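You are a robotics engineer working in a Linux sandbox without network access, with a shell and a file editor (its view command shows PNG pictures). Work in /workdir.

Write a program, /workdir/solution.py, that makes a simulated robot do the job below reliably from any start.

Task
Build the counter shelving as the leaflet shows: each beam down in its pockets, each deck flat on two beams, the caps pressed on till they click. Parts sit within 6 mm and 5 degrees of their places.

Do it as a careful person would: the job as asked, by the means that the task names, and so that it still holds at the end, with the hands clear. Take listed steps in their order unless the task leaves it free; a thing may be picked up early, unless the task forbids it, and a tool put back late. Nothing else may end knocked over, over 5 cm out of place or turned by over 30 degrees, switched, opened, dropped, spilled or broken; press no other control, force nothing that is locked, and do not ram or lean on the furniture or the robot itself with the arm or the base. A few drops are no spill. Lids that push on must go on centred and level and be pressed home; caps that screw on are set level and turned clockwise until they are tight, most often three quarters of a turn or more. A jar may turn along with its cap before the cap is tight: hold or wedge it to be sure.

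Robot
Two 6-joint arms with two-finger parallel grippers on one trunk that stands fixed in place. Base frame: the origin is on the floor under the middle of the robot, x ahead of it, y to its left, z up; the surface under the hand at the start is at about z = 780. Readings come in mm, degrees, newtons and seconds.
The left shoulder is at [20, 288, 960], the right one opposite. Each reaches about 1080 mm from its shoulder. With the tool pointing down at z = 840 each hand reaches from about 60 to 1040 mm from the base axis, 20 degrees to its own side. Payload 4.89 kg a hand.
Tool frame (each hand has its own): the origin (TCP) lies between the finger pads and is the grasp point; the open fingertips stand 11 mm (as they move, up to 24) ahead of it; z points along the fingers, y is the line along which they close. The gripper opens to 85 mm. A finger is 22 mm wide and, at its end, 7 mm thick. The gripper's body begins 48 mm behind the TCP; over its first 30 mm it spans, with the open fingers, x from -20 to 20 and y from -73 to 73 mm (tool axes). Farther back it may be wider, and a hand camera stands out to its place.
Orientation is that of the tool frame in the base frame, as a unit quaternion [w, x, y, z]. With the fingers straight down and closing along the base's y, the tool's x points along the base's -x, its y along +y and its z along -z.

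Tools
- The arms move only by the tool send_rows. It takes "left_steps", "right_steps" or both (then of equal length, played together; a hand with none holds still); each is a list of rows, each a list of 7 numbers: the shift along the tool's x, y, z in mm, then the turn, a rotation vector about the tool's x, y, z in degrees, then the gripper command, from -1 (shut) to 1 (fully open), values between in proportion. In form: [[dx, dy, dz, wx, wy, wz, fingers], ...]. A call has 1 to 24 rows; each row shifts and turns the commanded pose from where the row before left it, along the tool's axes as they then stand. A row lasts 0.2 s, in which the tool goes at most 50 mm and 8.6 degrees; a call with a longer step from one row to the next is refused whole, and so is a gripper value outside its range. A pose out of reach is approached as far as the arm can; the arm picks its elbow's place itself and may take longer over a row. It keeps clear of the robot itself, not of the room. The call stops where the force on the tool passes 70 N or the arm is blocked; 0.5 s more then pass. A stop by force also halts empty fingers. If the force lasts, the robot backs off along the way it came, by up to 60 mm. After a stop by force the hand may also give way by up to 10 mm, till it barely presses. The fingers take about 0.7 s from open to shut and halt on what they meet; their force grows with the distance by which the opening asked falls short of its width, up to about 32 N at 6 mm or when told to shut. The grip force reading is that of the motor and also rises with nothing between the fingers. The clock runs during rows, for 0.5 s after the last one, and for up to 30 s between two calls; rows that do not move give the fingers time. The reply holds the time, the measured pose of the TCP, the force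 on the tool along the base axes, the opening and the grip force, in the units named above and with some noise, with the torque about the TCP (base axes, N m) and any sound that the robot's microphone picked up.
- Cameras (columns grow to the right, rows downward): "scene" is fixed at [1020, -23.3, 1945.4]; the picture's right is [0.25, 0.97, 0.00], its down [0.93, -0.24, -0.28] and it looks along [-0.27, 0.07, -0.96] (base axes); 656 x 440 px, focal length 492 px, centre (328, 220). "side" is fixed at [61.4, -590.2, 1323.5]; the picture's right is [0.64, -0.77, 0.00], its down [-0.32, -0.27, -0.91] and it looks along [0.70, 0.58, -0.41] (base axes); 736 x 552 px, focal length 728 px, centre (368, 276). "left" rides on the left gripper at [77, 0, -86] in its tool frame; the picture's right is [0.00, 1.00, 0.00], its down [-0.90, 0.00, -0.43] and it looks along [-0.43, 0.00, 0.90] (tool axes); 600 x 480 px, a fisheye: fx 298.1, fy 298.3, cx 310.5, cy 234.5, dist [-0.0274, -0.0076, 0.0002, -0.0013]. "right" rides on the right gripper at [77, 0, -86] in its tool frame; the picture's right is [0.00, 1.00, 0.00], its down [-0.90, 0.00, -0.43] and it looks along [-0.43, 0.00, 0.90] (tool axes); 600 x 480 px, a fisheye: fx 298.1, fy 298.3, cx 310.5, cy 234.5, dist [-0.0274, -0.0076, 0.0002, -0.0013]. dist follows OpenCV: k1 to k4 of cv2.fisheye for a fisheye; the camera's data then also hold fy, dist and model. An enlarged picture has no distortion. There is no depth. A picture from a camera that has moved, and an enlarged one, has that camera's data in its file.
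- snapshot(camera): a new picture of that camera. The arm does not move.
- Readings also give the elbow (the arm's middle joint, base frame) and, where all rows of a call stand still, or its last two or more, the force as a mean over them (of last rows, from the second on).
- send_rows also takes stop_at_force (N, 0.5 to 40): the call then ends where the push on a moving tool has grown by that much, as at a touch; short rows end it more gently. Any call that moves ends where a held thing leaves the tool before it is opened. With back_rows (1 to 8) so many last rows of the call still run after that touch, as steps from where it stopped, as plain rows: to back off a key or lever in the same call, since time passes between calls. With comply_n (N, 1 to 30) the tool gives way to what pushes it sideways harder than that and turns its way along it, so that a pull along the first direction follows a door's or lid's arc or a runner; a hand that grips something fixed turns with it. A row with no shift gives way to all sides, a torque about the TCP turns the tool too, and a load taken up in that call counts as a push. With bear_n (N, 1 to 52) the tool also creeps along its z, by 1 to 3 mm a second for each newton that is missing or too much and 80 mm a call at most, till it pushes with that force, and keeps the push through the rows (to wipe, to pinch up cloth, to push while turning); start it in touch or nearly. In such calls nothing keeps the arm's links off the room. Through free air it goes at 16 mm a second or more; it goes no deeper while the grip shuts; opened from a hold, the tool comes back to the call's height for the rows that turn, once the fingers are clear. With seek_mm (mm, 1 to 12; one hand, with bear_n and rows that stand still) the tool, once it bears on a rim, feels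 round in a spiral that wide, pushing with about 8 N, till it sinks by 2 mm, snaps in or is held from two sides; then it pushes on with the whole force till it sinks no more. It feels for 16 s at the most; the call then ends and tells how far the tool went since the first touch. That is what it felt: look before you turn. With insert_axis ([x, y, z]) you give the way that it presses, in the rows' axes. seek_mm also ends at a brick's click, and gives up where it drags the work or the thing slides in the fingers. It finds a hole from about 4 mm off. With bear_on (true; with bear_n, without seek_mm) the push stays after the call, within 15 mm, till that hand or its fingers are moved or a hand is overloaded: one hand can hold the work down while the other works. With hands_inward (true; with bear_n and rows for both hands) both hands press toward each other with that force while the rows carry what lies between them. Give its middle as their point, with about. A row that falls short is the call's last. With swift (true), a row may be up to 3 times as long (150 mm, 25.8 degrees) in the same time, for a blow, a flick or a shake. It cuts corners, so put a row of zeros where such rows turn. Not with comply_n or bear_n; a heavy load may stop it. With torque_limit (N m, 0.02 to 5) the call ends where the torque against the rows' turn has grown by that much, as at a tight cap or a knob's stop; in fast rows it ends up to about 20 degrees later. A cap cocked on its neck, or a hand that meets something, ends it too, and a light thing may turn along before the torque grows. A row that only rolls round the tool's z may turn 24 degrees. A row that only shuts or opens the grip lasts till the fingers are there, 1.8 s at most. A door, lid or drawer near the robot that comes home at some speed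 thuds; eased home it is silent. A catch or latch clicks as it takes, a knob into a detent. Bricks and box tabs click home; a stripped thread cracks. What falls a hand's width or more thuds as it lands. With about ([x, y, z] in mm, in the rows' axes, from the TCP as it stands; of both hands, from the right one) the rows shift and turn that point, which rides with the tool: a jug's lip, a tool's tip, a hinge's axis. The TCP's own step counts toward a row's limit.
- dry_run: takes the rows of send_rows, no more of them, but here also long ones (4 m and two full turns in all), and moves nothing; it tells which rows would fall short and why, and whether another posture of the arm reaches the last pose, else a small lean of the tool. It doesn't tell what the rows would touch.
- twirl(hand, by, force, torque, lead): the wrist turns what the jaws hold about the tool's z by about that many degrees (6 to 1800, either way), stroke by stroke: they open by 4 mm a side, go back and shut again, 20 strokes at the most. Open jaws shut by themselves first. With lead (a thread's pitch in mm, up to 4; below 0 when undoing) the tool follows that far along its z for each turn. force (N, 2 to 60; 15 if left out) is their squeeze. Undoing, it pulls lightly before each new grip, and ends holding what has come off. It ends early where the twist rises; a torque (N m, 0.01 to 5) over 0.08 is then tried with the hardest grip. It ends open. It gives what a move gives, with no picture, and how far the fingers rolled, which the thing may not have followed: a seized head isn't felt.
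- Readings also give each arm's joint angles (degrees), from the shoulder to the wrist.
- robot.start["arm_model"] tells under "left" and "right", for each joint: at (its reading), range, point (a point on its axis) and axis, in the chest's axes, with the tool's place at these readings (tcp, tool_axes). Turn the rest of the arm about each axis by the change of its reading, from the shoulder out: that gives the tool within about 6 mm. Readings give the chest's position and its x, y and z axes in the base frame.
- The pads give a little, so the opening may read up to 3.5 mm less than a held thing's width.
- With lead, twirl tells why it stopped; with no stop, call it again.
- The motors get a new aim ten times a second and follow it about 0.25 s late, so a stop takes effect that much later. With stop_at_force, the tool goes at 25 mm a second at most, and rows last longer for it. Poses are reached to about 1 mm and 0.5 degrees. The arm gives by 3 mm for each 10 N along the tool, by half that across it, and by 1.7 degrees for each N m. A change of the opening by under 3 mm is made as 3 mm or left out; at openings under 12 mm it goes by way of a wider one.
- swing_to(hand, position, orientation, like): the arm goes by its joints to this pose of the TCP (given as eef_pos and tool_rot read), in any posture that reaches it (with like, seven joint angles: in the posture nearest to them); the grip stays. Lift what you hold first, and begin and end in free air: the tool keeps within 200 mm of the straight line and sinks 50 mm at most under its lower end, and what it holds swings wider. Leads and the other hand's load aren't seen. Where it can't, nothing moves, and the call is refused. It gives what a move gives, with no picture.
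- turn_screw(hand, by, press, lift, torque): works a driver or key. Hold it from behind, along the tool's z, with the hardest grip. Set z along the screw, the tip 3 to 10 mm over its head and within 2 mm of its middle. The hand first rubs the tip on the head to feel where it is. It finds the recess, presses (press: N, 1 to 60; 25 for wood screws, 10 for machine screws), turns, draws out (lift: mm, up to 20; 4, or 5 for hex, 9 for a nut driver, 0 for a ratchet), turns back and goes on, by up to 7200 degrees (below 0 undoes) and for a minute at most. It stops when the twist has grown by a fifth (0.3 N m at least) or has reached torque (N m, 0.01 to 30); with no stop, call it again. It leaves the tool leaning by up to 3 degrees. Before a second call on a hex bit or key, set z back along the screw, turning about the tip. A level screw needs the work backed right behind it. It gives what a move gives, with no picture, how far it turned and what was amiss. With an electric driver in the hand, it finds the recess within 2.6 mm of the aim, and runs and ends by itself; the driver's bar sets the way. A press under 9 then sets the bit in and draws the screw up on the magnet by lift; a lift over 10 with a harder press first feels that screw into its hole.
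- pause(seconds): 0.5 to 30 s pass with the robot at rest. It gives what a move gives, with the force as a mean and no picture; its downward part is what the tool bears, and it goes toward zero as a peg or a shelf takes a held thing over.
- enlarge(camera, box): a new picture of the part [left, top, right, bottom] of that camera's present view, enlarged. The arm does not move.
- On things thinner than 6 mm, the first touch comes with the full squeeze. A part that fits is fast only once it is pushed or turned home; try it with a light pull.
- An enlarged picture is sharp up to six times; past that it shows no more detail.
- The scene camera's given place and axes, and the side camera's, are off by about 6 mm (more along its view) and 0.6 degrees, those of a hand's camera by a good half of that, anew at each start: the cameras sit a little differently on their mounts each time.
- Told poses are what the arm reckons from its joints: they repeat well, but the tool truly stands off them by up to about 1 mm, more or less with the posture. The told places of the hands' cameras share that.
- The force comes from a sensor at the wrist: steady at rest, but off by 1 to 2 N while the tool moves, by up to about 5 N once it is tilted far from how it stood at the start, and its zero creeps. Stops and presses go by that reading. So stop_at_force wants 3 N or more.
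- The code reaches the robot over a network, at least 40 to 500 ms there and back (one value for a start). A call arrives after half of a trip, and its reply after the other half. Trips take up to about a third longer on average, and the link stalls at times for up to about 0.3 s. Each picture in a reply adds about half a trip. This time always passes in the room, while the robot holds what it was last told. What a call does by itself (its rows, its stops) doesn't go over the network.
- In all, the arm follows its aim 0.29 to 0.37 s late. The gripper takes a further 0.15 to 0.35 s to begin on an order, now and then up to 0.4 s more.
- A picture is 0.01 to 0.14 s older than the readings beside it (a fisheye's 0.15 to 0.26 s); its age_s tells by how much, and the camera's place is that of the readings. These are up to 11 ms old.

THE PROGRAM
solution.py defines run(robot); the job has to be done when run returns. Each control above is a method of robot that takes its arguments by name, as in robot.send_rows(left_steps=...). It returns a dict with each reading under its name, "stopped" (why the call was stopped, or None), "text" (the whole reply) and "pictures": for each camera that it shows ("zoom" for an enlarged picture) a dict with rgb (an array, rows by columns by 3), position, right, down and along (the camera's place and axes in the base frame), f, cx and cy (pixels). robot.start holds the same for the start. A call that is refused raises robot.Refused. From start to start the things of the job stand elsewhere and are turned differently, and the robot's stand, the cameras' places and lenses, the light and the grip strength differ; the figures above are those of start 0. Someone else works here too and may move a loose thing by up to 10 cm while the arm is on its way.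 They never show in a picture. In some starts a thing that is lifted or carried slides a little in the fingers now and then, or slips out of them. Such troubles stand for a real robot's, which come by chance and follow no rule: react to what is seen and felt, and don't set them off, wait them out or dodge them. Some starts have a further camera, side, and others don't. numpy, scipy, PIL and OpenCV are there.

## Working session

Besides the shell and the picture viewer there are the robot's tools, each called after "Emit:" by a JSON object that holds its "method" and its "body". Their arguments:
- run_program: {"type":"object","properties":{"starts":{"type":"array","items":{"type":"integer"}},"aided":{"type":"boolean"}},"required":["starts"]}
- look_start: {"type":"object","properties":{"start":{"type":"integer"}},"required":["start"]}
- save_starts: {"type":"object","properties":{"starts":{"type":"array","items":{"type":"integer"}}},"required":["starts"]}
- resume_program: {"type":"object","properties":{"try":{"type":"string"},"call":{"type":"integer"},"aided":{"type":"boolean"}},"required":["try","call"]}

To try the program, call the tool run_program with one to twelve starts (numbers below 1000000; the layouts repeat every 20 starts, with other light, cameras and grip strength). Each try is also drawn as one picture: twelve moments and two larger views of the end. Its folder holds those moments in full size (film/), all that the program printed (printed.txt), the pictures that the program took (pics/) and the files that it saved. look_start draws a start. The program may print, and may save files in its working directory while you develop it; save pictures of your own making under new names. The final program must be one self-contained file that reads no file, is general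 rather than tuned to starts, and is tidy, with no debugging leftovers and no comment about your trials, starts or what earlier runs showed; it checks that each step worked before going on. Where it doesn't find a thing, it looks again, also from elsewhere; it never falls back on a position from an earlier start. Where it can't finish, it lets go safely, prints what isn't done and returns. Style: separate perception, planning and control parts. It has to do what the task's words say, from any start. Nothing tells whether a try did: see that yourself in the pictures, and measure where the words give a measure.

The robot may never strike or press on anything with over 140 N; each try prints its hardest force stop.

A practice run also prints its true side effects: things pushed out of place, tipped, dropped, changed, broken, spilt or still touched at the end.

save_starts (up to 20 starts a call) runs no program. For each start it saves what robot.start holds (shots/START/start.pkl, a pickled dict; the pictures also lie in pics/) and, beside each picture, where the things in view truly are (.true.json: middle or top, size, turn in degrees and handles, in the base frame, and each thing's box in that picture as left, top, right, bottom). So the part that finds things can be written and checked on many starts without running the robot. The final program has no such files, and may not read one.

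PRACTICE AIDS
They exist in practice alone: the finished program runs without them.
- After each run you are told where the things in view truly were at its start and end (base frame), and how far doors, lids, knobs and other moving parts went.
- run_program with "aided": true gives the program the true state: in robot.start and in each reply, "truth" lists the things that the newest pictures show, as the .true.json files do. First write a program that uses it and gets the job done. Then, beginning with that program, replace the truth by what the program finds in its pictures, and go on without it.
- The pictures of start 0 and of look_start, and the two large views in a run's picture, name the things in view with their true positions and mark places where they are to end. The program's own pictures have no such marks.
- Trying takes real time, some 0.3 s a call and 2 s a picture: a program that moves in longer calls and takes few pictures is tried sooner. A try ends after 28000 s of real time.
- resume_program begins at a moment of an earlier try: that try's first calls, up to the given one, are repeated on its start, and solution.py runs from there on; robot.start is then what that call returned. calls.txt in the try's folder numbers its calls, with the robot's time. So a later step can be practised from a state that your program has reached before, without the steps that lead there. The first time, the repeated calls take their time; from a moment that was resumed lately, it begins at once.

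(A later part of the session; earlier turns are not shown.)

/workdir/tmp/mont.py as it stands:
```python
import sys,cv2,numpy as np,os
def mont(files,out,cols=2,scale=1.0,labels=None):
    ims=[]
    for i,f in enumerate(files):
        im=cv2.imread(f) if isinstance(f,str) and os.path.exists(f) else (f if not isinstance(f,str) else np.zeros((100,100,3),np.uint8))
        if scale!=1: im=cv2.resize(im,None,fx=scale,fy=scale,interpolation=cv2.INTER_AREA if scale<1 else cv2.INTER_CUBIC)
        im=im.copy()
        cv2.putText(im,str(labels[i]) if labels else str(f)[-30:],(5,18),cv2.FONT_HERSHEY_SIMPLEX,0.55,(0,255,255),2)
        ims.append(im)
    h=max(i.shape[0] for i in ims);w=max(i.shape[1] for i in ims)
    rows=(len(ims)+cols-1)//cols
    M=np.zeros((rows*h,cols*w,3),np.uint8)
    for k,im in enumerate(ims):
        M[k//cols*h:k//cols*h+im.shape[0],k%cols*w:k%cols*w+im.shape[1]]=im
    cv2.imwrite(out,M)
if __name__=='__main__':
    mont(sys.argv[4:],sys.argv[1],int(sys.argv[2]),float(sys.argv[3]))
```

Emit:
{"method": "run_program", "body": {"starts": [101,104,111,113,114,118]}}

```text
start 101: the program ran to its end; ended at 834 s after 289 calls; force stops 0; side effects: none; picture: runs/028_start101/film.png
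truly, at the start (base frame, mm): shelving post middle [766.0, -180.0, 816.0], turned 43.0 degrees; shelving post middle [1010.0, -113.0, 787.0], turned -175.0 degrees; shelving post middle [964.0, -234.0, 790.0], turned 173.0 degrees; shelving post middle [857.0, -544.0, 802.0], turned 77.0 degrees; shelving beam middle [781.0, -279.0, 799.0], turned -90.0 degrees; shelving beam middle [748.0, -279.0, 799.0], turned -90.0 degrees; shelving beam middle [714.0, -280.0, 799.0], turned -90.0 degrees; shelving beam middle [681.0, -280.0, 799.0], turned -90.0 degrees; shelving beam middle [648.0, -280.0, 799.0], turned -90.0 degrees; shelving beam middle [598.0, -319.0, 799.0], turned -81.0 degrees; shelving deck middle [622.0, 366.0, 806.0], turned 88.0 degrees; shelving deck middle [761.0, 376.0, 806.0], turned -90.0 degrees; shelving deck middle [889.0, 386.0, 806.0], turned -114.0 degrees; post cap middle [583.0, 212.0, 793.0], turned 6.0 degrees; post cap middle [687.0, 253.0, 797.0], turned -152.0 degrees; post cap middle [634.0, -132.0, 797.0], turned -90.0 degrees
truly, at the end (base frame, mm): shelving post middle [694.0, 162.0, 921.0], turned -88.0 degrees; shelving post middle [1010.0, -113.0, 787.0], turned -175.0 degrees; shelving post middle [965.0, -234.0, 790.0], turned 173.0 degrees; shelving post middle [701.0, -58.0, 921.0], turned -88.0 degrees; shelving beam middle [781.0, -279.0, 799.0], turned -90.0 degrees; shelving beam middle [748.0, -279.0, 799.0], turned -90.0 degrees; shelving beam middle [714.0, -280.0, 799.0], turned -90.0 degrees; shelving beam middle [681.0, -280.0, 799.0], turned -90.0 degrees; shelving beam middle [648.0, -280.0, 799.0], turned -90.0 degrees; shelving beam middle [598.0, -319.0, 799.0], turned -81.0 degrees; shelving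 deck middle [622.0, 366.0, 806.0], turned 88.0 degrees; shelving deck middle [761.0, 376.0, 806.0], turned -90.0 degrees; shelving deck middle [889.0, 386.0, 806.0], turned -114.0 degrees; post cap middle [582.0, 212.0, 793.0], turned 6.0 degrees; post cap middle [687.0, 253.0, 797.0], turned -152.0 degrees; post cap middle [634.0, -132.0, 797.0], turned -90.0 degrees
Not done: front left post, front right post, rear beam of level 1, front beam of level 1, deck of level 1, rear beam of level 2, front beam of level 2, deck of level 2, rear beam of level 3, front beam of level 3, deck of level 3, rear left cap, rear right cap, front left cap, front right cap

start 104: the program ran to its end; ended at 1701 s after 755 calls; force stops 0; side effects: none; picture: runs/028_start104/film.png
truly, at the start (base frame, mm): shelving post middle [828.0, -321.0, 825.0], turned -87.0 degrees; shelving post middle [981.0, -42.0, 789.0], turned 79.0 degrees; shelving post middle [963.0, -177.0, 789.0], turned 13.0 degrees; shelving post middle [744.0, -166.0, 818.0], turned -121.0 degrees; shelving beam middle [780.0, -280.0, 799.0], turned -90.0 degrees; shelving beam middle [747.0, -280.0, 799.0], turned -90.0 degrees; shelving beam middle [714.0, -280.0, 799.0], turned -90.0 degrees; shelving beam middle [681.0, -280.0, 799.0], turned -90.0 degrees; shelving beam middle [648.0, -280.0, 799.0], turned -90.0 degrees; shelving beam middle [615.0, -280.0, 799.0], turned -90.0 degrees; shelving deck middle [649.0, 375.0, 806.0], turned -90.0 degrees; shelving deck middle [765.0, 375.0, 806.0], turned -90.0 degrees; shelving deck middle [928.0, 444.0, 803.0], turned -23.0 degrees; post cap middle [651.0, 246.0, 797.0], turned 146.0 degrees; post cap middle [700.0, 232.0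, 797.0], turned -90.0 degrees; post cap middle [633.0, -132.0, 797.0], turned -88.0 degrees
truly, at the end (base frame, mm): shelving post middle [697.0, -60.0, 921.0], turned 89.0 degrees; shelving post middle [616.0, -60.0, 921.0], turned 90.0 degrees; shelving post middle [619.0, 160.0, 921.0], turned 89.0 degrees; shelving post middle [699.0, 159.0, 921.0], turned 89.0 degrees; shelving beam middle [698.0, 49.0, 869.0], turned 90.0 degrees; shelving beam middle [698.0, 49.0, 944.0], turned -90.0 degrees; shelving beam middle [618.0, 51.0, 1019.0], turned -91.0 degrees; shelving beam middle [698.0, 49.0, 1019.0], turned -90.0 degrees; shelving beam middle [617.0, 50.0, 944.0], turned -91.0 degrees; shelving beam middle [617.0, 51.0, 869.0], turned 89.0 degrees; shelving deck middle [658.0, 51.0, 1042.0], turned -90.0 degrees; shelving deck middle [658.0, 50.0, 967.0], turned -91.0 degrees; shelving deck middle [658.0, 50.0, 892.0], turned -90.0 degrees; post cap middle [699.0, 159.0, 1043.0], turned 90.0 degrees; post cap middle [697.0, -59.0, 1043.0], turned -90.0 degrees; post cap middle [619.0, 160.0, 1043.0], turned -90.0 degrees
The shelving is built.

start 111: the program ran to its end; ended at 1447 s after 734 calls; force stops 0; side effects: none; picture: runs/028_start111/film.png
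truly, at the start (base frame, mm): shelving post middle [735.0, -232.0, 821.0], turned 93.0 degrees; shelving post middle [998.0, -196.0, 787.0], turned 19.0 degrees; shelving post middle [951.0, -247.0, 905.0], turned 103.0 degrees; shelving post middle [925.0, -378.0, 795.0], turned -96.0 degrees; shelving beam middle [768.0, -277.0, 798.0], turned -90.0 degrees; shelving beam middle [747.0, -279.0, 799.0], turned -90.0 degrees; shelving beam middle [714.0, -280.0, 799.0], turned -90.0 degrees; shelving beam middle [681.0, -280.0, 799.0], turned -90.0 degrees; shelving beam middle [648.0, -280.0, 799.0], turned -90.0 degrees; shelving beam middle [571.0, -274.0, 786.0], turned -81.0 degrees; shelving deck middle [649.0, 374.0, 806.0], turned -90.0 degrees; shelving deck middle [759.0, 375.0, 806.0], turned -89.0 degrees; shelving deck middle [947.0, 408.0, 803.0], turned -151.0 degrees; post cap middle [621.0, 249.0, 797.0], turned -87.0 degrees; post cap middle [685.0, 249.0, 797.0], turned 15.0 degrees; post cap middle [636.0, -132.0, 797.0], turned -90.0 degrees
truly, at the end (base frame, mm): shelving post middle [695.0, -61.0, 921.0], turned -90.0 degrees; shelving post middle [615.0, -61.0, 921.0], turned 90.0 degrees; shelving post middle [697.0, 158.0, 921.0], turned 89.0 degrees; shelving post middle [617.0, 159.0, 921.0], turned 90.0 degrees; shelving beam middle [616.0, 48.0, 1019.0], turned 89.0 degrees; shelving beam middle [696.0, 49.0, 1019.0], turned -91.0 degrees; shelving beam middle [616.0, 51.0, 869.0], turned 89.0 degrees; shelving beam middle [616.0, 49.0, 944.0], turned -90.0 degrees; shelving beam middle [696.0, 48.0, 944.0], turned -91.0 degrees; shelving beam middle [696.0, 49.0, 866.0], turned -91.0 degrees; shelving deck middle [656.0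, 49.0, 1042.0], turned -91.0 degrees; shelving deck middle [657.0, 49.0, 967.0], turned -91.0 degrees; shelving deck middle [658.0, 49.0, 891.0], turned -91.0 degrees; post cap middle [697.0, 158.0, 1043.0], turned -91.0 degrees; post cap middle [695.0, -61.0, 1043.0], turned 90.0 degrees; post cap middle [617.0, 159.0, 1043.0], turned -90.0 degrees
The shelving is built.

start 113: the program ran to its end; ended at 636 s after 240 calls; force stops 0; side effects: none; picture: runs/028_start113/film.png
truly, at the start (base frame, mm): shelving post middle [974.0, -208.0, 913.0], turned -74.0 degrees; shelving post middle [918.0, -393.0, 795.0], turned 128.0 degrees; shelving post middle [1036.0, -100.0, 789.0], turned 44.0 degrees; shelving post middle [811.0, -186.0, 816.0], turned -124.0 degrees; shelving beam middle [830.0, -280.0, 799.0], turned -90.0 degrees; shelving beam middle [797.0, -280.0, 799.0], turned -90.0 degrees; shelving beam middle [764.0, -280.0, 799.0], turned -90.0 degrees; shelving beam middle [731.0, -280.0, 799.0], turned -90.0 degrees; shelving beam middle [698.0, -280.0, 799.0], turned -90.0 degrees; shelving beam middle [665.0, -280.0, 799.0], turned -90.0 degrees; shelving deck middle [699.0, 375.0, 806.0], turned -90.0 degrees; shelving deck middle [815.0, 375.0, 806.0], turned -90.0 degrees; shelving deck middle [968.0, 360.0, 803.0], turned 166.0 degrees; post cap middle [628.0, 248.0, 790.0], turned 73.0 degrees; post cap middle [698.0, 236.0, 797.0], turned -88.0 degrees; post cap middle [681.0, -132.0, 797.0], turned -100.0 degrees
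truly, at the end (base frame, mm): shelving post middle [749.0, 159.0, 921.0], turned -91.0 degrees; shelving post middle [669.0, 161.0, 921.0], turned 89.0 degrees; shelving post middle [1036.0, -100.0, 789.0], turned 44.0 degrees; shelving post middle [747.0, -60.0, 921.0], turned 89.0 degrees; shelving beam middle [830.0, -280.0, 799.0], turned -90.0 degrees; shelving beam middle [797.0, -280.0, 799.0], turned -90.0 degrees; shelving beam middle [764.0, -280.0, 799.0], turned -90.0 degrees; shelving beam middle [731.0, -280.0, 799.0], turned -90.0 degrees; shelving beam middle [698.0, -280.0, 799.0], turned -90.0 degrees; shelving beam middle [665.0, -280.0, 799.0], turned -90.0 degrees; shelving deck middle [699.0, 375.0, 806.0], turned -90.0 degrees; shelving deck middle [815.0, 375.0, 806.0], turned -90.0 degrees; shelving deck middle [968.0, 360.0, 803.0], turned 166.0 degrees; post cap middle [628.0, 248.0, 790.0], turned 73.0 degrees; post cap middle [698.0, 236.0, 797.0], turned -88.0 degrees; post cap middle [681.0, -132.0, 797.0], turned -100.0 degrees
Not done: front right post, rear beam of level 1, front beam of level 1, deck of level 1, rear beam of level 2, front beam of level 2, deck of level 2, rear beam of level 3, front beam of level 3, deck of level 3, rear left cap, rear right cap, front left cap, front right cap

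start 114: the program ran to its end; ended at 1629 s after 687 calls; force stops 0; side effects: none; picture: runs/028_start114/film.png
truly, at the start (base frame, mm): shelving post middle [972.0, -374.0, 791.0], turned 16.0 degrees; shelving post middle [766.0, -185.0, 819.0], turned -1.0 degrees; shelving post middle [992.0, -86.0, 789.0], turned -152.0 degrees; shelving post middle [964.0, -219.0, 793.0], turned 34.0 degrees; shelving beam middle [780.0, -280.0, 799.0], turned -90.0 degrees; shelving beam middle [747.0, -280.0, 799.0], turned -90.0 degrees; shelving beam middle [714.0, -280.0, 799.0], turned -90.0 degrees; shelving beam middle [681.0, -280.0, 799.0], turned -90.0 degrees; shelving beam middle [648.0, -280.0, 799.0], turned -90.0 degrees; shelving beam middle [615.0, -280.0, 799.0], turned -90.0 degrees; shelving deck middle [649.0, 375.0, 806.0], turned -90.0 degrees; shelving deck middle [765.0, 375.0, 806.0], turned -90.0 degrees; shelving deck middle [961.0, 411.0, 803.0], turned 24.0 degrees; post cap middle [622.0, 235.0, 797.0], turned 30.0 degrees; post cap middle [681.0, 253.0, 797.0], turned 155.0 degrees; post cap middle [635.0, -132.0, 797.0], turned -90.0 degrees
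truly, at the end (base frame, mm): shelving post middle [699.0, 160.0, 921.0], turned 90.0 degrees; shelving post middle [699.0, -60.0, 921.0], turned 90.0 degrees; shelving post middle [618.0, -60.0, 921.0], turned 90.0 degrees; shelving post middle [619.0, 160.0, 921.0], turned 90.0 degrees; shelving beam middle [618.0, 50.0, 1019.0], turned -90.0 degrees; shelving beam middle [619.0, 51.0, 869.0], turned -90.0 degrees; shelving beam middle [699.0, 50.0, 1019.0], turned -90.0 degrees; shelving beam middle [618.0, 50.0, 944.0], turned -90.0 degrees; shelving beam middle [699.0, 49.0, 944.0], turned -90.0 degrees; shelving beam middle [699.0, 51.0, 869.0], turned -90.0 degrees; shelving deck middle [649.0, 375.0, 806.0], turned -90.0 degrees; shelving deck middle [659.0, 50.0, 892.0], turned -90.0 degrees; shelving deck middle [659.0, 50.0, 967.0], turned 90.0 degrees; post cap middle [622.0, 235.0, 797.0], turned 30.0 degrees; post cap middle [681.0, 253.0, 797.0], turned 155.0 degrees; post cap middle [635.0, -132.0, 797.0], turned -90.0 degrees
Not done: deck of level 3, rear left cap, rear right cap, front left cap, front right cap

start 118: the program ran to its end; ended at 1498 s after 741 calls; force stops 0; side effects: none; picture: runs/028_start118/film.png
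truly, at the start (base frame, mm): shelving post middle [938.0, -149.0, 795.0], turned 109.0 degrees; shelving post middle [730.0, -277.0, 812.0], turned -148.0 degrees; shelving post middle [874.0, -137.0, 825.0], turned -149.0 degrees; shelving post middle [982.0, -289.0, 905.0], turned 144.0 degrees; shelving beam middle [779.0, -180.0, 799.0], turned -90.0 degrees; shelving beam middle [748.0, -180.0, 800.0], turned -90.0 degrees; shelving beam middle [713.0, -180.0, 799.0], turned -90.0 degrees; shelving beam middle [680.0, -180.0, 799.0], turned -90.0 degrees; shelving beam middle [647.0, -180.0, 799.0], turned -90.0 degrees; shelving beam middle [614.0, -180.0, 799.0], turned -90.0 degrees; shelving deck middle [646.0, 475.0, 806.0], turned -90.0 degrees; shelving deck middle [760.0, 476.0, 806.0], turned -90.0 degrees; shelving deck middle [948.0, 428.0, 803.0], turned -5.0 degrees; post cap middle [633.0, 332.0, 797.0], turned -90.0 degrees; post cap middle [577.0, 337.0, 793.0], turned -12.0 degrees; post cap middle [634.0, -32.0, 797.0], turned -90.0 degrees
truly, at the end (base frame, mm): shelving post middle [619.0, 40.0, 921.0], turned 90.0 degrees; shelving post middle [698.0, 40.0, 921.0], turned 90.0 degrees; shelving post middle [618.0, 259.0, 921.0], turned 90.0 degrees; shelving post middle [698.0, 260.0, 921.0], turned -90.0 degrees; shelving beam middle [619.0, 150.0, 869.0], turned -90.0 degrees; shelving beam middle [619.0, 150.0, 944.0], turned -90.0 degrees; shelving beam middle [699.0, 151.0, 1019.0], turned -90.0 degrees; shelving beam middle [698.0, 150.0, 944.0], turned 90.0 degrees; shelving beam middle [698.0, 150.0, 869.0], turned 90.0 degrees; shelving beam middle [619.0, 150.0, 1019.0], turned 91.0 degrees; shelving deck middle [659.0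, 150.0, 1042.0], turned -90.0 degrees; shelving deck middle [659.0, 151.0, 967.0], turned -90.0 degrees; shelving deck middle [660.0, 150.0, 892.0], turned 90.0 degrees; post cap middle [620.0, 41.0, 1043.0], turned -90.0 degrees; post cap middle [698.0, 260.0, 1043.0], turned 90.0 degrees; post cap middle [698.0, 40.0, 1043.0], turned -91.0 degrees
The shelving is built.
```

```bash
cd /workdir; cat tmp/sum.sh; awk 'NR%8==1' tmp/mem.txt | head -20; for s in 101 104 111 113 114 118; do echo == $s; grep CHECKPOINT runs/028_start$s/log.txt | tail -1; grep -c TROUBLE runs/028_start$s/log.txt; grep TROUBLE runs/028_start$s/log.txt | cut -c1-120 | head -12; done
```

```text
#!/bin/bash
# usage: sum.sh RUNDIR  : short account of a run
grep -e MOVE -e TROUBLE -e LOST -e STAGE -e found -e peek -e gone -e reply /workdir/runs/$1/log.txt | grep -v -e 'stopped: .*by more than' | sed -e 's/\.[0-9]* / /g' -e 's/\.[0-9]*\]/]/g' -e 's/ p[0-9]* t[0-9]*//' | cut -c1-${2:-120}; grep CHECKP /workdir/runs/$1/log.txt | tail -1
02:39:29 354 3630 1.56 2
02:47:29 2843 1140 2.24 26
02:55:29 1916 2067 1.06 18
03:03:29 1911 2073 0.58 18
03:11:30 351 3633 0.08 3
== 101
c288 p110 t825 CHECKPOINT built 2 real 899 cpu 218 MB 785
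0
== 104
c753 p275 t1692 CHECKPOINT built 17 real 1863 cpu 245 MB 840
0
== 111
c732 p288 t1438 CHECKPOINT built 17 real 1621 cpu 244 MB 842
1
c555 p227 t1124 TROUBLE a part has slipped out of the left hand
== 113
c239 p100 t630 CHECKPOINT built 3 real 583 cpu 75 MB 830
0
== 114
c686 p268 t1625 CHECKPOINT built 12 real 1760 cpu 330 MB 832
2
c60 p20 t161 TROUBLE the fingers met something on the way to a post
c261 p87 t651 TROUBLE the rear beam of level 1 has slid too far in the fingers
== 118
c739 p283 t1490 CHECKPOINT built 17 real 1784 cpu 313 MB 845
4
c169 p62 t365 TROUBLE a part has slipped out of the right hand
c187 p68 t427 TROUBLE the rear beam of level 1 has slid too far in the fingers
c250 p90 t607 TROUBLE a part has slipped out of the right hand
c288 p105 t695 TROUBLE the rear beam of level 1 has slid too far in the fingers
```

```bash
cd /workdir; tmp/sum.sh 028_start101 150; echo; tmp/sum.sh 028_start113 150; echo; tmp/sum.sh 028_start114 150 | tail -22
```

```text
c28 found post [[[766 -179 816] 0] [[1009 -112 787] 0]]
c28 found beam 6
c28 found deck [[[889 386 795] 0] [[761 376 795] 0]]
c28 found cap 4
c28 peek [1013 40 796] 29
c28 found post [[[964 -233 790] 0]]
c28 found deck []
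c28 peek [985 159 796] 5
c36 found post []
c36 found deck []
c36 peek [994 -64 796] 4
c43 found post []
c43 found deck []
c47 MOVE Pick post [766 -179 817 49 -108 -100] right 10 [0 16 59 90 -90 52]
c105 found post [[[859 -544 799] 0]]
c105 found deck []
c105 found deck []
c110 MOVE Drag post [856 -543 802 78 62 -78] right 90 [808 -529 802 70 68 -70] True [851 -496 846]
c128 MOVE Drag post [833 -537 787 -16 -118 118] right 90 [724 -489 787 -54 -88 87] True [802 -618 818]
c156 MOVE Pick post [720 -477 787 80 -46 -40] right 47 [0 21 2 90 90 -52]
c216 found deck []
c216 found deck []
c240 found deck []
c240 found deck []
c264 found deck []
c264 found deck []
c288 found deck []
c288 found deck []
c288 p110 t825 CHECKPOINT built 2 real 899 cpu 218 MB 785

c28 found post 3
c28 found beam 6
c28 found deck 3
c28 found cap 4
c28 peek [895 39 796] 35
c38 found post []
c38 peek [837 -77 796] 3
c44 found post []
c48 MOVE Pick post [974 -208 913 -0 -0 105] right 11 [0 21 2 90 90 -52]
c79 MOVE Pick post [810 -186 816 47 -102 -80] left 18 [0 21 59 90 -90 52]
c113 MOVE Pick post [918 -393 795 50 91 101] right 53 [0 21 40 58 58 -75]
c163 found post [[[1036 -99 788] 0]]
c239 p100 t630 CHECKPOINT built 3 real 583 cpu 75 MB 830

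c97 MOVE Pick post [965 -219 793 -38 110 -108] right 79 [5 -20 -3 -67 -87 -51]
c129 MOVE Pick post [766 -185 819 -100 44 87] right 13 [-16 0 63 164 0 73]
c158 MOVE Drag post [992 -86 789 25 -110 -110] right 90 [961 -229 789 5 126 127] True [1040 -190 822]
c185 MOVE Pick post [959 -223 786 -1 -124 -125] right 66 [0 21 -22 46 46 -80]
c194 STAGE [740 -425 787 69 -69 -69]
c207 MOVE Pick post [740 -427 788 69 -69 -68] right 10 [0 21 2 90 -90 52]
c239 MOVE Pick beam [615 -280 798 -0 -0 90] right 22 [6 0 25 179 0 18]
c261 TROUBLE the rear beam of level 1 has slid too far in the fingers
c261 STAGE [695 -425 791 0 0 0]
c273 MOVE Pick beam [695 -425 791 5 -0 -0] right 4 [12 0 17 0 180 0]
c313 MOVE Pick beam [748 -280 799 -3 -3 90] right 21 [-6 0 25 -0 -168 -0]
c353 MOVE Pick deck [765 375 794 0 0 90] left 4 [0 0 32 127 127 0]
c385 MOVE Pick beam [648 -279 799 -1 -1 89] right 16 [-5 0 25 179 0 18]
c427 MOVE Pick beam [682 -280 799 -2 -2 90] right 17 [5 0 25 -0 -168 -0]
c466 MOVE Pick deck [960 411 791 0 3 23] left 5 [0 4 34 122 122 -10]
c499 MOVE Pick beam [715 -279 799 -1 -1 90] right 14 [-15 0 24 0 140 0]
c537 MOVE Pick beam [781 -279 799 -2 -1 89] right 13 [-15 0 24 0 140 0]
c596 found deck []
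c596 found deck []
c596 peek [849 49 796] 32
c607 found deck [[[835 -20 805] 0]]
c686 p268 t1625 CHECKPOINT built 12 real 1760 cpu 330 MB 832
```

```bash
cd /workdir; cat tmp/pp.py | head -20; grep -n -e inspect -e wider -e glance runs/028_start101/log.txt | cut -c1-260 | tail -14; echo; grep -e inspect -e wider runs/028_start113/log.txt | cut -c1-260 | tail -4;  grep -e inspect -e wider -e 'found deck' runs/028_start114/log.txt | cut -c1-260 | tail -6
```

```text
# usage: pp.py RUN out cols scale n1 n2 ...   (montage of the program's n-th pictures; a-b ranges)
import sys,glob,os
sys.path.insert(0,'/workdir/tmp')
from mont import mont
run,out,cols,scale=sys.argv[1:5]
fs=sorted(glob.glob(f'/workdir/runs/{run}/pics/*_zoom.png'),key=lambda f:int(os.path.basename(f).split('_')[0]))
ns=[]
for a in sys.argv[5:]:
    ns+=list(range(int(a.split('-')[0]),int(a.split('-')[-1])+1))
mont([fs[n-1] for n in ns],out,int(cols),float(scale),[f'p{n}' for n in ns])
15:c47 p20 t152 inspect post [766.1 -179.4 816.8] [0.73 0.72 0.70] [[0.33 0.21] [0.34 0.38] [0.34 179.6]]
17:c50 p21 t158 glance 0.79 142.1 [-0.21 -0.16 -0.42] 0.34
37:c78 p31 t231 inspect post [1009.5 -112.4 787.4] [0.72 0.70 -0.03] [[0.53 0.18] [0.57 0.22] [6.79 180.0]]
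39:c82 p33 t247 inspect post [963.9 -234.0 791.3] [0.78 0.77 0.76] [[1.03 0.35] [1.07 0.37] [1.07 0.37]]
45:c110 p46 t342 inspect post [859.4 -544.9 799.3] [0.47 0.73 0.71] [[3.20 1.93] [4.33 10.8] [4.32 10.9]]
47:c115 p47 t368 glance 0.81 24.4 [-0.42 -0.25 -0.68] 0.29
53:c128 p49 t393 inspect post [832.7 -536.4 802.3] [0.17 0.19 -0.03 -0.03] [[0.88 0.44] [5.16 1.60] [12.4 85.1] [25.6 165.9]]
54:c128 p49 t393   wider 0.73 [833.7 -537.4 787.3]
71:c156 p52 t475 inspect post [724.3 -489.6 787.3] [0.13 0.14 0.31 -0.03] [[0.61 0.23] [3.42 5.24] [9.75 174.1] [132.9 135.1]]
72:c156 p52 t475   wider 0.71 [720.3 -477.4 787.5]
75:c160 p53 t490 glance 0.75 105.1 [-0.44 -0.67 -0.34] 0.52
103:c189 p64 t560 inspect post [1009.2 -112.4 787.3] [0.69 0.67 -0.03] [[0.55 0.24] [0.58 0.23] [17.8 50.9]]
105:c193 p66 t576 inspect post [963.9 -234.1 791.3] [0.79 0.77 0.76] [[0.91 0.34] [0.94 0.36] [0.95 0.35]]

c48 p20 t152 inspect post [974.0 -208.2 913.4] [0.77 0.76 0.75] [[0.41 0.23] [0.44 0.25] [0.45 0.21]]
c79 p31 t224 inspect post [811.1 -186.5 815.6] [0.74 0.73 0.71] [[1.19 0.28] [1.19 0.40] [1.19 0.51]]
c113 p44 t305 inspect post [918.1 -393.3 794.5] [0.82 0.81 0.79] [[0.71 0.32] [0.72 0.36] [0.72 0.37]]
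c168 p67 t454 inspect post [1036.6 -99.0 788.6] [0.83 0.81 0.80] [[2.50 0.09] [2.63 0.12] [2.63 0.12]]
c537 p204 t1226 inspect beam [781.6 -279.9 798.9] [0.82 0.80 0.79] [[0.53 0.36] [0.56 0.37] [0.55 0.42]]
c596 p230 t1333 found deck []
c596 p230 t1333 found deck []
c607 p233 t1365 found deck [[[835.7 -20.9 805.7] 0.41]]
c614 p235 t1404 inspect deck [835.7 -20.9 805.7] [0.08 0.07 0.05] [[0.88 0.43] [7.20 5.02] [3.37 4.60]]
c614 p235 t1404   wider 0.45 [857.9 21.9 789.8]
```

View /workdir/runs/028_start114/film.png

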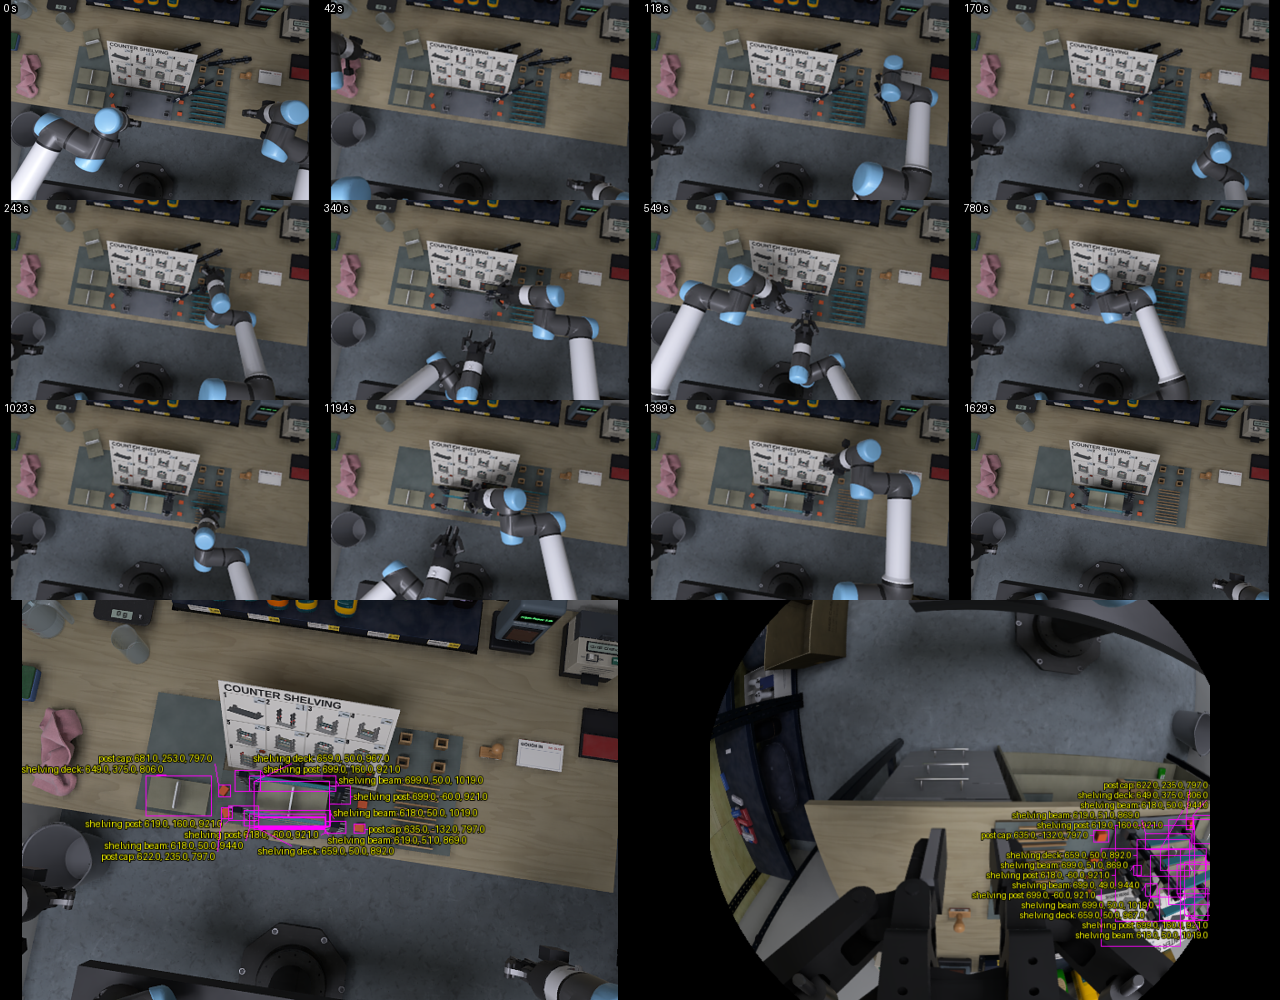

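```bash
cd /workdir; cat src/f_find.py; cat tmp/replay.py
```

```text
# ---------------------------------------------------------------- perception: finding things

TABLE_Z, FARTHEST, BENCH_EDGE = 780.0, 1150.0, -92.0
BENCH = np.array([(520.0, -800.0, TABLE_Z), (1270.0, 800.0, TABLE_Z)])


def ramp(values, low, high):
    return np.clip((values - low) / (high - low), 0, 1)


# How well a pixel fits each surface, from its lightness, redness and blueness against the table's.
COLOURS = {
    "post": lambda light, red, blue: ramp(-light, 0.7, 1.15) * ramp(blue - red, 0.12, 0.27),
    "beam": lambda light, red, blue: ramp(-red, 0.26, 0.4),
    "cap": lambda light, red, blue: ramp(red, 0.32, 0.46),
    "deck": lambda light, red, blue: ramp(light, -0.1, 0.2) * ramp(blue, 0.04, 0.1) * ramp(red, -0.2, -0.12),
    "mat": lambda light, red, blue: ramp(blue - red, 0.14, 0.22) * ramp(-light, -0.05, 0.1),
    "table": lambda light, red, blue: ramp(red - blue, -0.19, -0.13) * ramp(-red, -0.13, -0.09) * ramp(light, -1.9, -1.6),
}


def tone_of(colours):
    logs = np.log(colours)
    return np.stack([logs.mean(-1), logs[..., 0] - logs[..., 1], logs[..., 2] - logs[..., 1]], -1)


def grid_of(low, high, step):
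    return np.stack(np.meshgrid(*(np.arange(a, b + 1e-6, s) for a, b, s in zip(low, high, step)), indexing="ij"), -1)


def bench_tones(view):
    uv = view.project(grid_of(*BENCH, (12, 12, 1)).reshape(-1, 3))[0]
    uv = uv[view.contains(uv)]
    return tone_of(sample(view.blurred(1.5), uv)) if len(uv) else np.zeros((0, 3))


def learn_table_tone(views):
    """Finds each camera's colour of the table: the commonest among the warm ones on the bench."""
    for camera in {view.camera for view in views}:
        tones = np.vstack([bench_tones(view) for view in views if view.camera is camera])
        tones = tones[tones[:, 1] - tones[:, 2] > np.median(tones[:, 1] - tones[:, 2])]
        tone = np.median(tones, 0)
        for width in (0.08, 0.05, 0.04):
            tone = np.median(tones[np.abs(tones - tone)[:, 1:].max(1) < width], 0)
        camera.table_tone = tone


def colour_map(view, name):
    if name in view.layers:
        return view.layers[name]
    if "tones" not in view.layers:
        table = view.camera.table_tone.copy()
        tones = bench_tones(view)
        bare = tones[np.abs(tones - table)[:, 1:].max(1) < 0.04, 0]
        if len(bare) > 30:
            table[0] = np.clip(np.percentile(bare, 70), table[0] - 0.3, table[0] + 0.3)
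        view.layers["tones"] = (tone_of(view.blurred(0.7)) - table).astype(np.float32)
    fitting = COLOURS[name](*view.layers["tones"].transpose(2, 0, 1))
    if name == "post":
        keyhole = int(9 * view.f / max(view.eye[2] - TABLE_Z - 30, 100)) | 1
        fitting = cv2.morphologyEx(fitting, cv2.MORPH_CLOSE, cv2.getStructuringElement(cv2.MORPH_ELLIPSE, (keyhole + 2,) * 2))
    view.layers[name] = fitting
    return view.layers[name]


class Evidence:
    """For each cell of a space, the share of the views that show a colour there, and their number."""

    def __init__(self, views, colour, low, high, step, hiders=()):
        self.low, self.step = np.array(low, float), np.array(step, float)
        self.cells = grid_of(low, high, step).astype(np.float32)
        total, self.count = np.zeros((2, *self.cells.shape[:3]), np.float32)
        for view in views:
            uv, depth = view.project(self.cells)
            inside = view.contains(uv) & (depth > 40)
            if inside.any():
                limit = np.where(cv2.dilate(view.covered(view.blockers), np.ones((7, 7), np.uint8)), 0, view.depths(hiders))
                column, row = uv[inside].round().astype(int).T
                seen = depth[inside] < limit[row, column] - 1
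                total[inside] += colour_map(view, colour)[row, column] * seen
                self.count[inside] += seen
        self.share = total / np.maximum(self.count, 1)

    def keep_thin(self, width):
        size = int(width / self.step[0]) | 1
        self.share -= ndimage.grey_opening(self.share, (size, size, 1))

    def scan(self, inside, outside, rotations, heights, least):
        """Yields the poses at which a template fits, best first. What a pose explains is not used again."""
        votes = ((self.share - 0.3) * np.minimum(self.count / 2, 1)).astype(np.float32)
        points = np.vstack([inside, outside])
        weights = np.r_[np.full(len(inside), 1 / len(inside)), np.full(len(outside), -1 / max(len(outside), 1))]
        pad = int(np.linalg.norm(points, axis=1).max() / self.step[0]) + 2
        votes = np.pad(votes.transpose(2, 0, 1), ((1, 1), (2 * pad, 2 * pad), (2 * pad, 2 * pad)))
        shown = np.argwhere(votes.max(0) > 0.25)
        if not len(shown):
            return
        (i0, j0), (i1, j1) = np.maximum(shown.min(0) - pad // 2, 2 * pad), shown.max(0) + pad // 2
        options = list(itertools.product(rotations, heights))
        shifts = np.array([np.round((points @ R.T + (z - self.low[2]) * Z) / self.step) for R, z in options], int)
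        shifts[..., 2] = np.clip(shifts[..., 2] + 1, 0, len(votes) - 1)
        best, which = np.full((i1 - i0, j1 - j0), -np.inf, np.float32), np.zeros((i1 - i0, j1 - j0), int)
        for n, shift in enumerate(shifts):
            score = np.zeros_like(best)
            for (i, j, k), weight in zip(shift, weights):
                cv2.scaleAdd(votes[k, i0 + i:i1 + i, j0 + j:j1 + j], weight, score, score)
            which[score > best] = n
            best = np.maximum(best, score)
        rows, columns = np.nonzero(best > least)
        cells = shifts[which[rows, columns]] + np.column_stack([rows + i0, columns + j0, 0 * rows])[:, None]
        while len(cells):
            scores = votes[cells[..., 2], cells[..., 0], cells[..., 1]] @ weights
            n = int(np.argmax(scores))
            if scores[n] < least:
                return
            R, z = options[which[rows[n], columns[n]]]
            yield pose((*(self.low[:2] + (np.array([rows[n] + i0, columns[n] + j0]) - 2 * pad) * self.step[:2]), z), R)
            for i, j, k in cells[n, :len(inside)]:
                near = votes[max(k - 4, 0):k + 5, i - 3:i + 4, j - 3:j + 4]
                near[:] = np.minimum(near, 0)


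def turns(first, last, step, then=np.eye(3)):
    return [rot(Z, angle) @ then for angle in np.arange(first, last + 1e-6, step)]


def sheet(x, y, step, R=np.eye(3)):
    return grid_of((x[0], y[0], 0), (x[1], y[1], 0), (step, step, 1)).reshape(-1, 3) @ R.T


def frame(half_x, half_y, step):
    points = sheet((-half_x, half_x), (-half_y, half_y), step)
    return points[(np.abs(points[:, :2]) > (half_x - step / 2, half_y - step / 2)).any(1)]


NOTHING = np.zeros((0, 3))
LEVEL = np.array([30.0, 30.0, 10.0, 0.02, 0.02, 10.0])


def first_fitting(poses, shape, views, others, reaches, slack, least, tries=4):
    found = (fit(Thing(shape, T), views, others, reaches, slack) for T in itertools.islice(poses, tries))
    return next((thing for thing in found if thing.score > least), None)


def find_stand(views):
    """The leaflet's stand, upright or toppled onto its back."""
    evidence = Evidence(views, "deck", BENCH[0] + 5 * Z, BENCH[1] + 290 * Z, (10, 10, 10))
    panel = sheet((20, 280), (-190, 190), 63.3, STAND_FOLD)
    beside = np.vstack([sheet((20, 280), (y, y), 32, STAND_FOLD) for y in (-232, 232)] + [sheet((325, 325), (-190, 190), 63, STAND_FOLD)])
    plate, beside_plate = sheet((15, 175), (-190, 190), 53.3), np.vstack([sheet((15, 175), (y, y), 20) for y in (-232, 232)])
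    guesses = [*itertools.islice(evidence.scan(panel, beside, turns(-30, 30, 3), [TABLE_Z + 4], 0.1), 1),
               *itertools.islice(evidence.scan(np.vstack([plate, panel[:21]]), beside_plate, turns(-30, 30, 3, rot(Y, 87)),
                                               [TABLE_Z + 195], 0.1), 1)]
    guesses = [Thing(STAND, shifted(T, back * X)) for T in guesses for back in (-30, -15, 0, 15)]
    stand = best_fit(guesses, views, reaches=(20, 15, 8, 4, 2)) if guesses else None
    return stand if stand and stand.score > 0.35 else None


def find_tray(views, hiders):
    top = TABLE_Z + MAT_THICKNESS
    evidence = Evidence(views, "mat", BENCH[0] + 8 * Z, BENCH[1] + 8 * Z, (5, 5, 5), hiders)
    inside = np.vstack([sheet((-50, 265), (y, y), 35) for y in (-428, -230, 230, 428)] + [sheet((x, x), (-420, 420), 60) for x in (-52, 76)])
    outside = np.vstack([sheet((-50, 265), (y, y), 35) for y in (-453, 453)] + [sheet((-75, -75), (-420, 420), 60)]
                        + [sheet((290, 290), (y, y + 180), 45) for y in (-420, 240)])
    return first_fitting(evidence.scan(inside, outside, turns(-20, 20, 1), [top], 0.2), TRAY, views, hiders, (8, 5, 3, 1.5), LEVEL, 0.25)


def find_base(views, others, near):
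    """The base plate with its sockets, looked for outward from a pose."""
    shifts = sorted(sheet((-100, 100), (-100, 100), 12.5), key=np.linalg.norm)
    poses = (near @ pose(shift, rot(Z, angle)) for shift in shifts for angle in (0, -6, 6))
    return first_fitting(poses, BASE, views, others, (8, 5, 3, 1.5, 1), LEVEL, 0.42, None)


def rod(axis, half_length, step):
    return np.linspace(-half_length, half_length, 1 + round(2 * half_length / step))[:, None] * axis


LYING_POST = np.column_stack([Y, Z, X])


def part_places(shape, views, hiders, low, high):
    """Yields rough poses of such parts between two corners, likeliest first."""
    heights = np.arange(low[2] + 7, high[2] + 1, 7.0)
    evidence = Evidence(views, shape.kind, (*low[:2], low[2] + 7), (*high[:2], high[2] + 14), (4, 4, 7), hiders)
    evidence.keep_thin(24 if shape is DECK else 56)
    if shape is POST:
        tall = Evidence(views, shape.kind, (*low[:2], low[2] + 40), (*high[:2], low[2] + 240), (4, 4, 25), hiders)
        tall.keep_thin(56)
        yield from (shifted(T, -11 * Z) for T in tall.scan(rod(Z, 87.5, 25), NOTHING, [np.eye(3)], [low[2] + 140], 0.35))
        slants = [R for slope in (0, -6, 6, -13, 13) for R in turns(0, 177, 3, rot(Y, slope) @ LYING_POST)]
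        yield from evidence.scan(rod(Z, 120, 10), NOTHING, slants, heights[:-1], 0.07)
    elif shape is BEAM:
        slants = [R for slope in (0, -7, 7) for R in turns(0, 177, 3, rot(Y, slope))]
        yield from evidence.scan(rod(X, 92, 9), NOTHING, slants, heights[:-1], 0.15)
    elif shape is DECK:
        yield from (shifted(T, -28 * Z) for T in evidence.scan(rod(Y, 32, 6), NOTHING, turns(0, 176, 4), heights[2:], 0.15))
    else:
        yield from evidence.scan(grid_of((-6, -6, -4), (6, 6, 4), (6, 6, 8)).reshape(-1, 3), NOTHING, [np.eye(3)], heights[:-1], 0.25)


def fit_part(shape, T, views, others):
    """Fits a part from a rough pose, trying each way up that it may lie."""
    if shape is POST:
        bars = [fit(Thing(BAR, T @ pose(rotation=rot(Z, roll))), views, others, (10, 6, 3, 1.5)) for roll in (0, 45, 90, 135)]
        bars.sort(key=lambda bar: -bar.score)
        rolls = [bars[0].T, bars[1].T, bars[0].T @ pose(rotation=rot(Z, 90))]
        tries = [slid(Thing(POST, T @ pose(rotation=rot(Y, flip))), views, others, Z, np.arange(-54, 55, 2.0))
                 for T in rolls for flip in (0, 180)]
        guesses = [thing for _, thing in sorted(tries, key=lambda pair: -pair[0])[:3]]
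        return best_fit(guesses, views, others, (4, 3, 1.5, 1))
    if shape is BEAM:
        beam = best_fit([Thing(BEAM, T @ pose(rotation=rot(X, roll))) for roll in (0, 45, 90, 135)], views, others, (7, 4, 2))
        tries = [slid(Thing(BEAM, beam.T @ pose(rotation=rot(X, flip))), views, others, X, np.arange(-40, 41, 2.0)) for flip in (0, 180)]
        return max((fit(thing, views, others, (3, 1.5, 1)) for _, thing in tries), key=lambda beam: beam.score + 0.1 * beam.T[2, 2])
    if shape is DECK:
        return best_fit([Thing(DECK, shifted(T, up * Z)) for up in (-6, 0, 6)], views, others, (7, 4, 2, 1))
    lyings = [R for lying in (np.eye(3), rot(X, 90), rot(Y, 90)) for R in turns(0, 150, 30, lying)]
    cap = best_fit([Thing(CAP, pose(T[:3, 3], R)) for R in lyings], views, others, (7, 4, 2, 1))
    return way_up(cap, views, others)


def cap_marks(cap, view):
    """How clearly a view shows the seam under a cap's roof, and its dark opening, where this pose has them."""
    def light(y, z):
        return math.log(sample(view.blurred(0.7), view.project(apply(cap.T, rod(X, 8, 2) + (0, y, z)))[0]).mean())

    sight = unit(apply(inv(cap.T), view.eye))
    side, level = math.copysign(10, sight[1]), CAP_HEIGHT / 2 - CAP_ROOF
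    seam = max(min(light(side, z - 1.7), light(side, z + 1.7)) - light(side, z) for z in level + np.linspace(-1.5, 1.5, 9))
    opening = min(light(-8.5, -9), light(8.5, -9)) - min(light(y, -9) for y in (-4, 0, 4))
    return (abs(sight[1]) > 0.35) * abs(sight[1]) * np.clip(seam - 0.025, -0.025, 0.06) \
        + (sight[2] < -0.35) * abs(sight[2]) * np.clip(0.3 * (opening - 0.2), -0.04, 0.06)


def way_up(cap, views, others):
    """Tells which of a cap's four long faces is its top. It stands upright unless its marks show otherwise."""
    clear = [view for view in views if view.contains(view.project(cap.corners())[0]).all()
             and not Solids([*others, *view.blockers]).hide(view.eye, cap.at[None] + 6 * Z).any()]
    tries = [Thing(CAP, cap.T @ pose(rotation=rot(X, roll))) for roll in (0, 90, 180, 270)]
    marks, best = max(((sum(cap_marks(tried, view) for view in clear), tried) for tried in tries), key=lambda pair: pair[0])
    guesses = [best] if marks > 0.025 or best.T[2, 2] > 0.8 else [Thing(CAP, pose(cap.at, R)) for R in turns(0, 165, 15)]
    return best_fit(guesses, views, others, (5, 3, 1.5, 1))


def colour_share(thing, views, others):
    """How much of a thing's visible body has its colour, where no other part of its kind accounts for that."""
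    body = thing.shape.spheres[thing.shape.coloured, :3]
    points, shares = apply(thing.T, body[::1 + len(body) // 40]), []
    alike = Solids([other for other in others if other.shape is thing.shape])
    for view in views:
        uv = view.project(points)[0]
        shown = view.contains(uv)
        if shown.any():
            shown &= ~Solids([*others, *view.blockers]).hide(view.eye, points) & np.isinf(alike.entry(view.eye, points - view.eye, -3))
            shares.extend(sample(colour_map(view, thing.shape.kind), uv[shown]) if shown.any() else ())
    return float(np.sum(shares) / (len(shares) + 2))


def merit(part, views, others):
    """Rates a fitted part by its edges and colour; zero where it can't lie."""
    if part.support < 20 or part.at[0] > FARTHEST or part.corners()[:, 2].min() < TABLE_Z - 9:
        return 0.0
    if any(other.shape is TRAY and apply(inv(other.T), part.at)[0] < BENCH_EDGE - 8 for other in others):
        return 0.0
    spheres = part.spheres()
    if np.mean(Solids(others).gaps(spheres) < -0.5 * spheres[:, 3] - 1) > 0.3:
        return 0.0
    return part.score * min(1.0, colour_share(part, views, others) + 0.25)


LEAST_MERIT = 0.36


def find_parts(shape, views, known, wanted, low=BENCH[0], high=BENCH[1] + 63 * Z):
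    """Up to wanted parts of a shape that aren't among the known things, best first."""
    hiders = [thing for thing in known if thing.shape is STAND]
    places = part_places(shape, views, hiders, low, np.minimum(high, (FARTHEST + 100, 1e4, 1e4)))
    found, doubtful = [], []
    for T in itertools.islice((T for T in itertools.islice(places, 60) if T[0, 3] < FARTHEST), 2 * wanted + 5):
        part = fit_part(shape, T, views, known + found)
        part.merit = merit(part, views, known + found)
        (found if part.merit > 0.55 else doubtful).append(part)
        if len(found) == wanted:
            return found
    while doubtful and len(found) < wanted:
        part = max(doubtful, key=lambda part: merit(part, views, known + found))
        doubtful.remove(part)
        part = fit_part(shape, part.T, views, known + found)
        part.merit = merit(part, views, known + found)
        if part.merit < LEAST_MERIT:
            break
        found.append(part)
    return found


class Clutter:
    """Everything else on the bench, as the space that no view shows to be empty."""

    STEP, LOW, HIGH = 8.0, np.array([480.0, -900.0, TABLE_Z + 8]), np.array([1400.0, 900.0, TABLE_Z + 360])

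    def __init__(self, views, known, tray):
        cells = grid_of(self.LOW, self.HIGH, [self.STEP] * 3).astype(np.float32)
        empty, full = np.zeros((2, *cells.shape[:3]), np.int8)
        for view in views:
            uv, depth = view.project(cells)
            inside = view.contains(uv) & (depth > 40)
            column, row = uv[inside].round().astype(int).T
            pixels = grid_of((0, 0), view.size - 1, (1, 1)).transpose(1, 0, 2)
            ground = apply(inv(tray.T), view.on_level(pixels.reshape(-1, 2), TABLE_Z))[:, 0].reshape(pixels.shape[:2])
            limit = view.depths(known)
            bare = (cv2.blur(colour_map(view, "table"), (5, 5)) > 0.6) | (ground < BENCH_EDGE + 10) | (limit < 1e4)
            limit[cv2.dilate(view.covered(view.blockers), np.ones((13, 13), np.uint8)) > 0] = 0
            seen = depth[inside] < limit[row, column]
            empty[inside] += seen & bare[row, column]
            full[inside] += seen & ~bare[row, column]
        local = apply(inv(tray.T), cells)
        beyond = (cells[..., 0] > FARTHEST) | (np.abs(local[..., 1]) > 700) & (local[..., 0] > BENCH_EDGE)
        taken = np.where(empty + full > 0, full > 2 * empty, beyond) & ((local[..., 0] > 280) | (np.abs(local[..., 1]) > 445))
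        taken &= np.cumsum(empty > 1 + full, axis=2) < 2
        taken = ndimage.binary_opening(taken, np.ones((2, 2, 2))) & (local[..., 0] > BENCH_EDGE)
        self.distance = (ndimage.distance_transform_edt(~taken) * self.STEP - self.STEP / 2).astype(np.float32)

    def gaps(self, spheres):
        index = (spheres[:, :3] - self.LOW) / self.STEP
        cell = np.clip(index.round().astype(int), 0, np.array(self.distance.shape) - 1)
        outside = np.linalg.norm(index - cell, axis=1) * self.STEP
        return np.hypot(self.distance[tuple(cell.T)], np.maximum(outside - self.STEP, 0)) - spheres[:, 3]

    def clearance(self, spheres):
        return float(self.gaps(spheres).min())
from plan0 import *
import lib
def state(run,call):
    cs=sorted(int(f.split('_c')[-1][:-4]) for f in glob.glob(f'/workdir/runs/{run}/state_c*.pkl'))
    c=max(x for x in cs if x<=call)
    f=f'/workdir/runs/{run}/state_c{c}.pkl'
    sc=restore(None,f)
    d=f'/workdir/runs/{run}/pics/000_'
    if not os.path.exists(d+'left.json'): d=sorted(glob.glob('/workdir/runs/*_'+run.split('_')[1]+'/pics/000_left.json'))[-1][:-9]
    cams={n:Camera(pic(d+n+'.png')) for n in('right','left')}
    for n,(c,t) in pickle.load(open(f,'rb'))['cams'].items():
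        if n in cams: cams[n].correction,cams[n].table_tone=c,t
    return sc,cams
def views_of(run,cams,ns):
    fs=sorted(glob.glob(f'/workdir/runs/{run}/pics/*_zoom.png'),key=lambda f:int(os.path.basename(f).split('_')[0]))
    out=[]
    for n in ns:
        name,opening,Ts,ws,*more=pickle.load(open(f'/workdir/runs/{run}/v{n:03d}.pkl','rb'))
        v=View(pic(fs[n-1]),cams[name],[Thing(hand_shape(max(round(w),0)),T) for T,w in zip(Ts,ws)],opening); v.more=more[0] if more else None
        out.append(v)
    return out
def scene_at(run,call,view):
    sc=state(run,call)[0]; d=view.more
    th=[t and Thing(SHAPES[t[0]],t[1]) for t in d['things']]
    s=Scene(*th[:3]); s.loose=th[3:]; s.clutter=sc.clutter
    s.built={Slot(SHAPES[k],i,j,l):Thing(SHAPES[k],T) for (k,i,j,l),T in d['built']}
    return s,[Thing(SHAPES[k],T) for k,T in d['held']]
```

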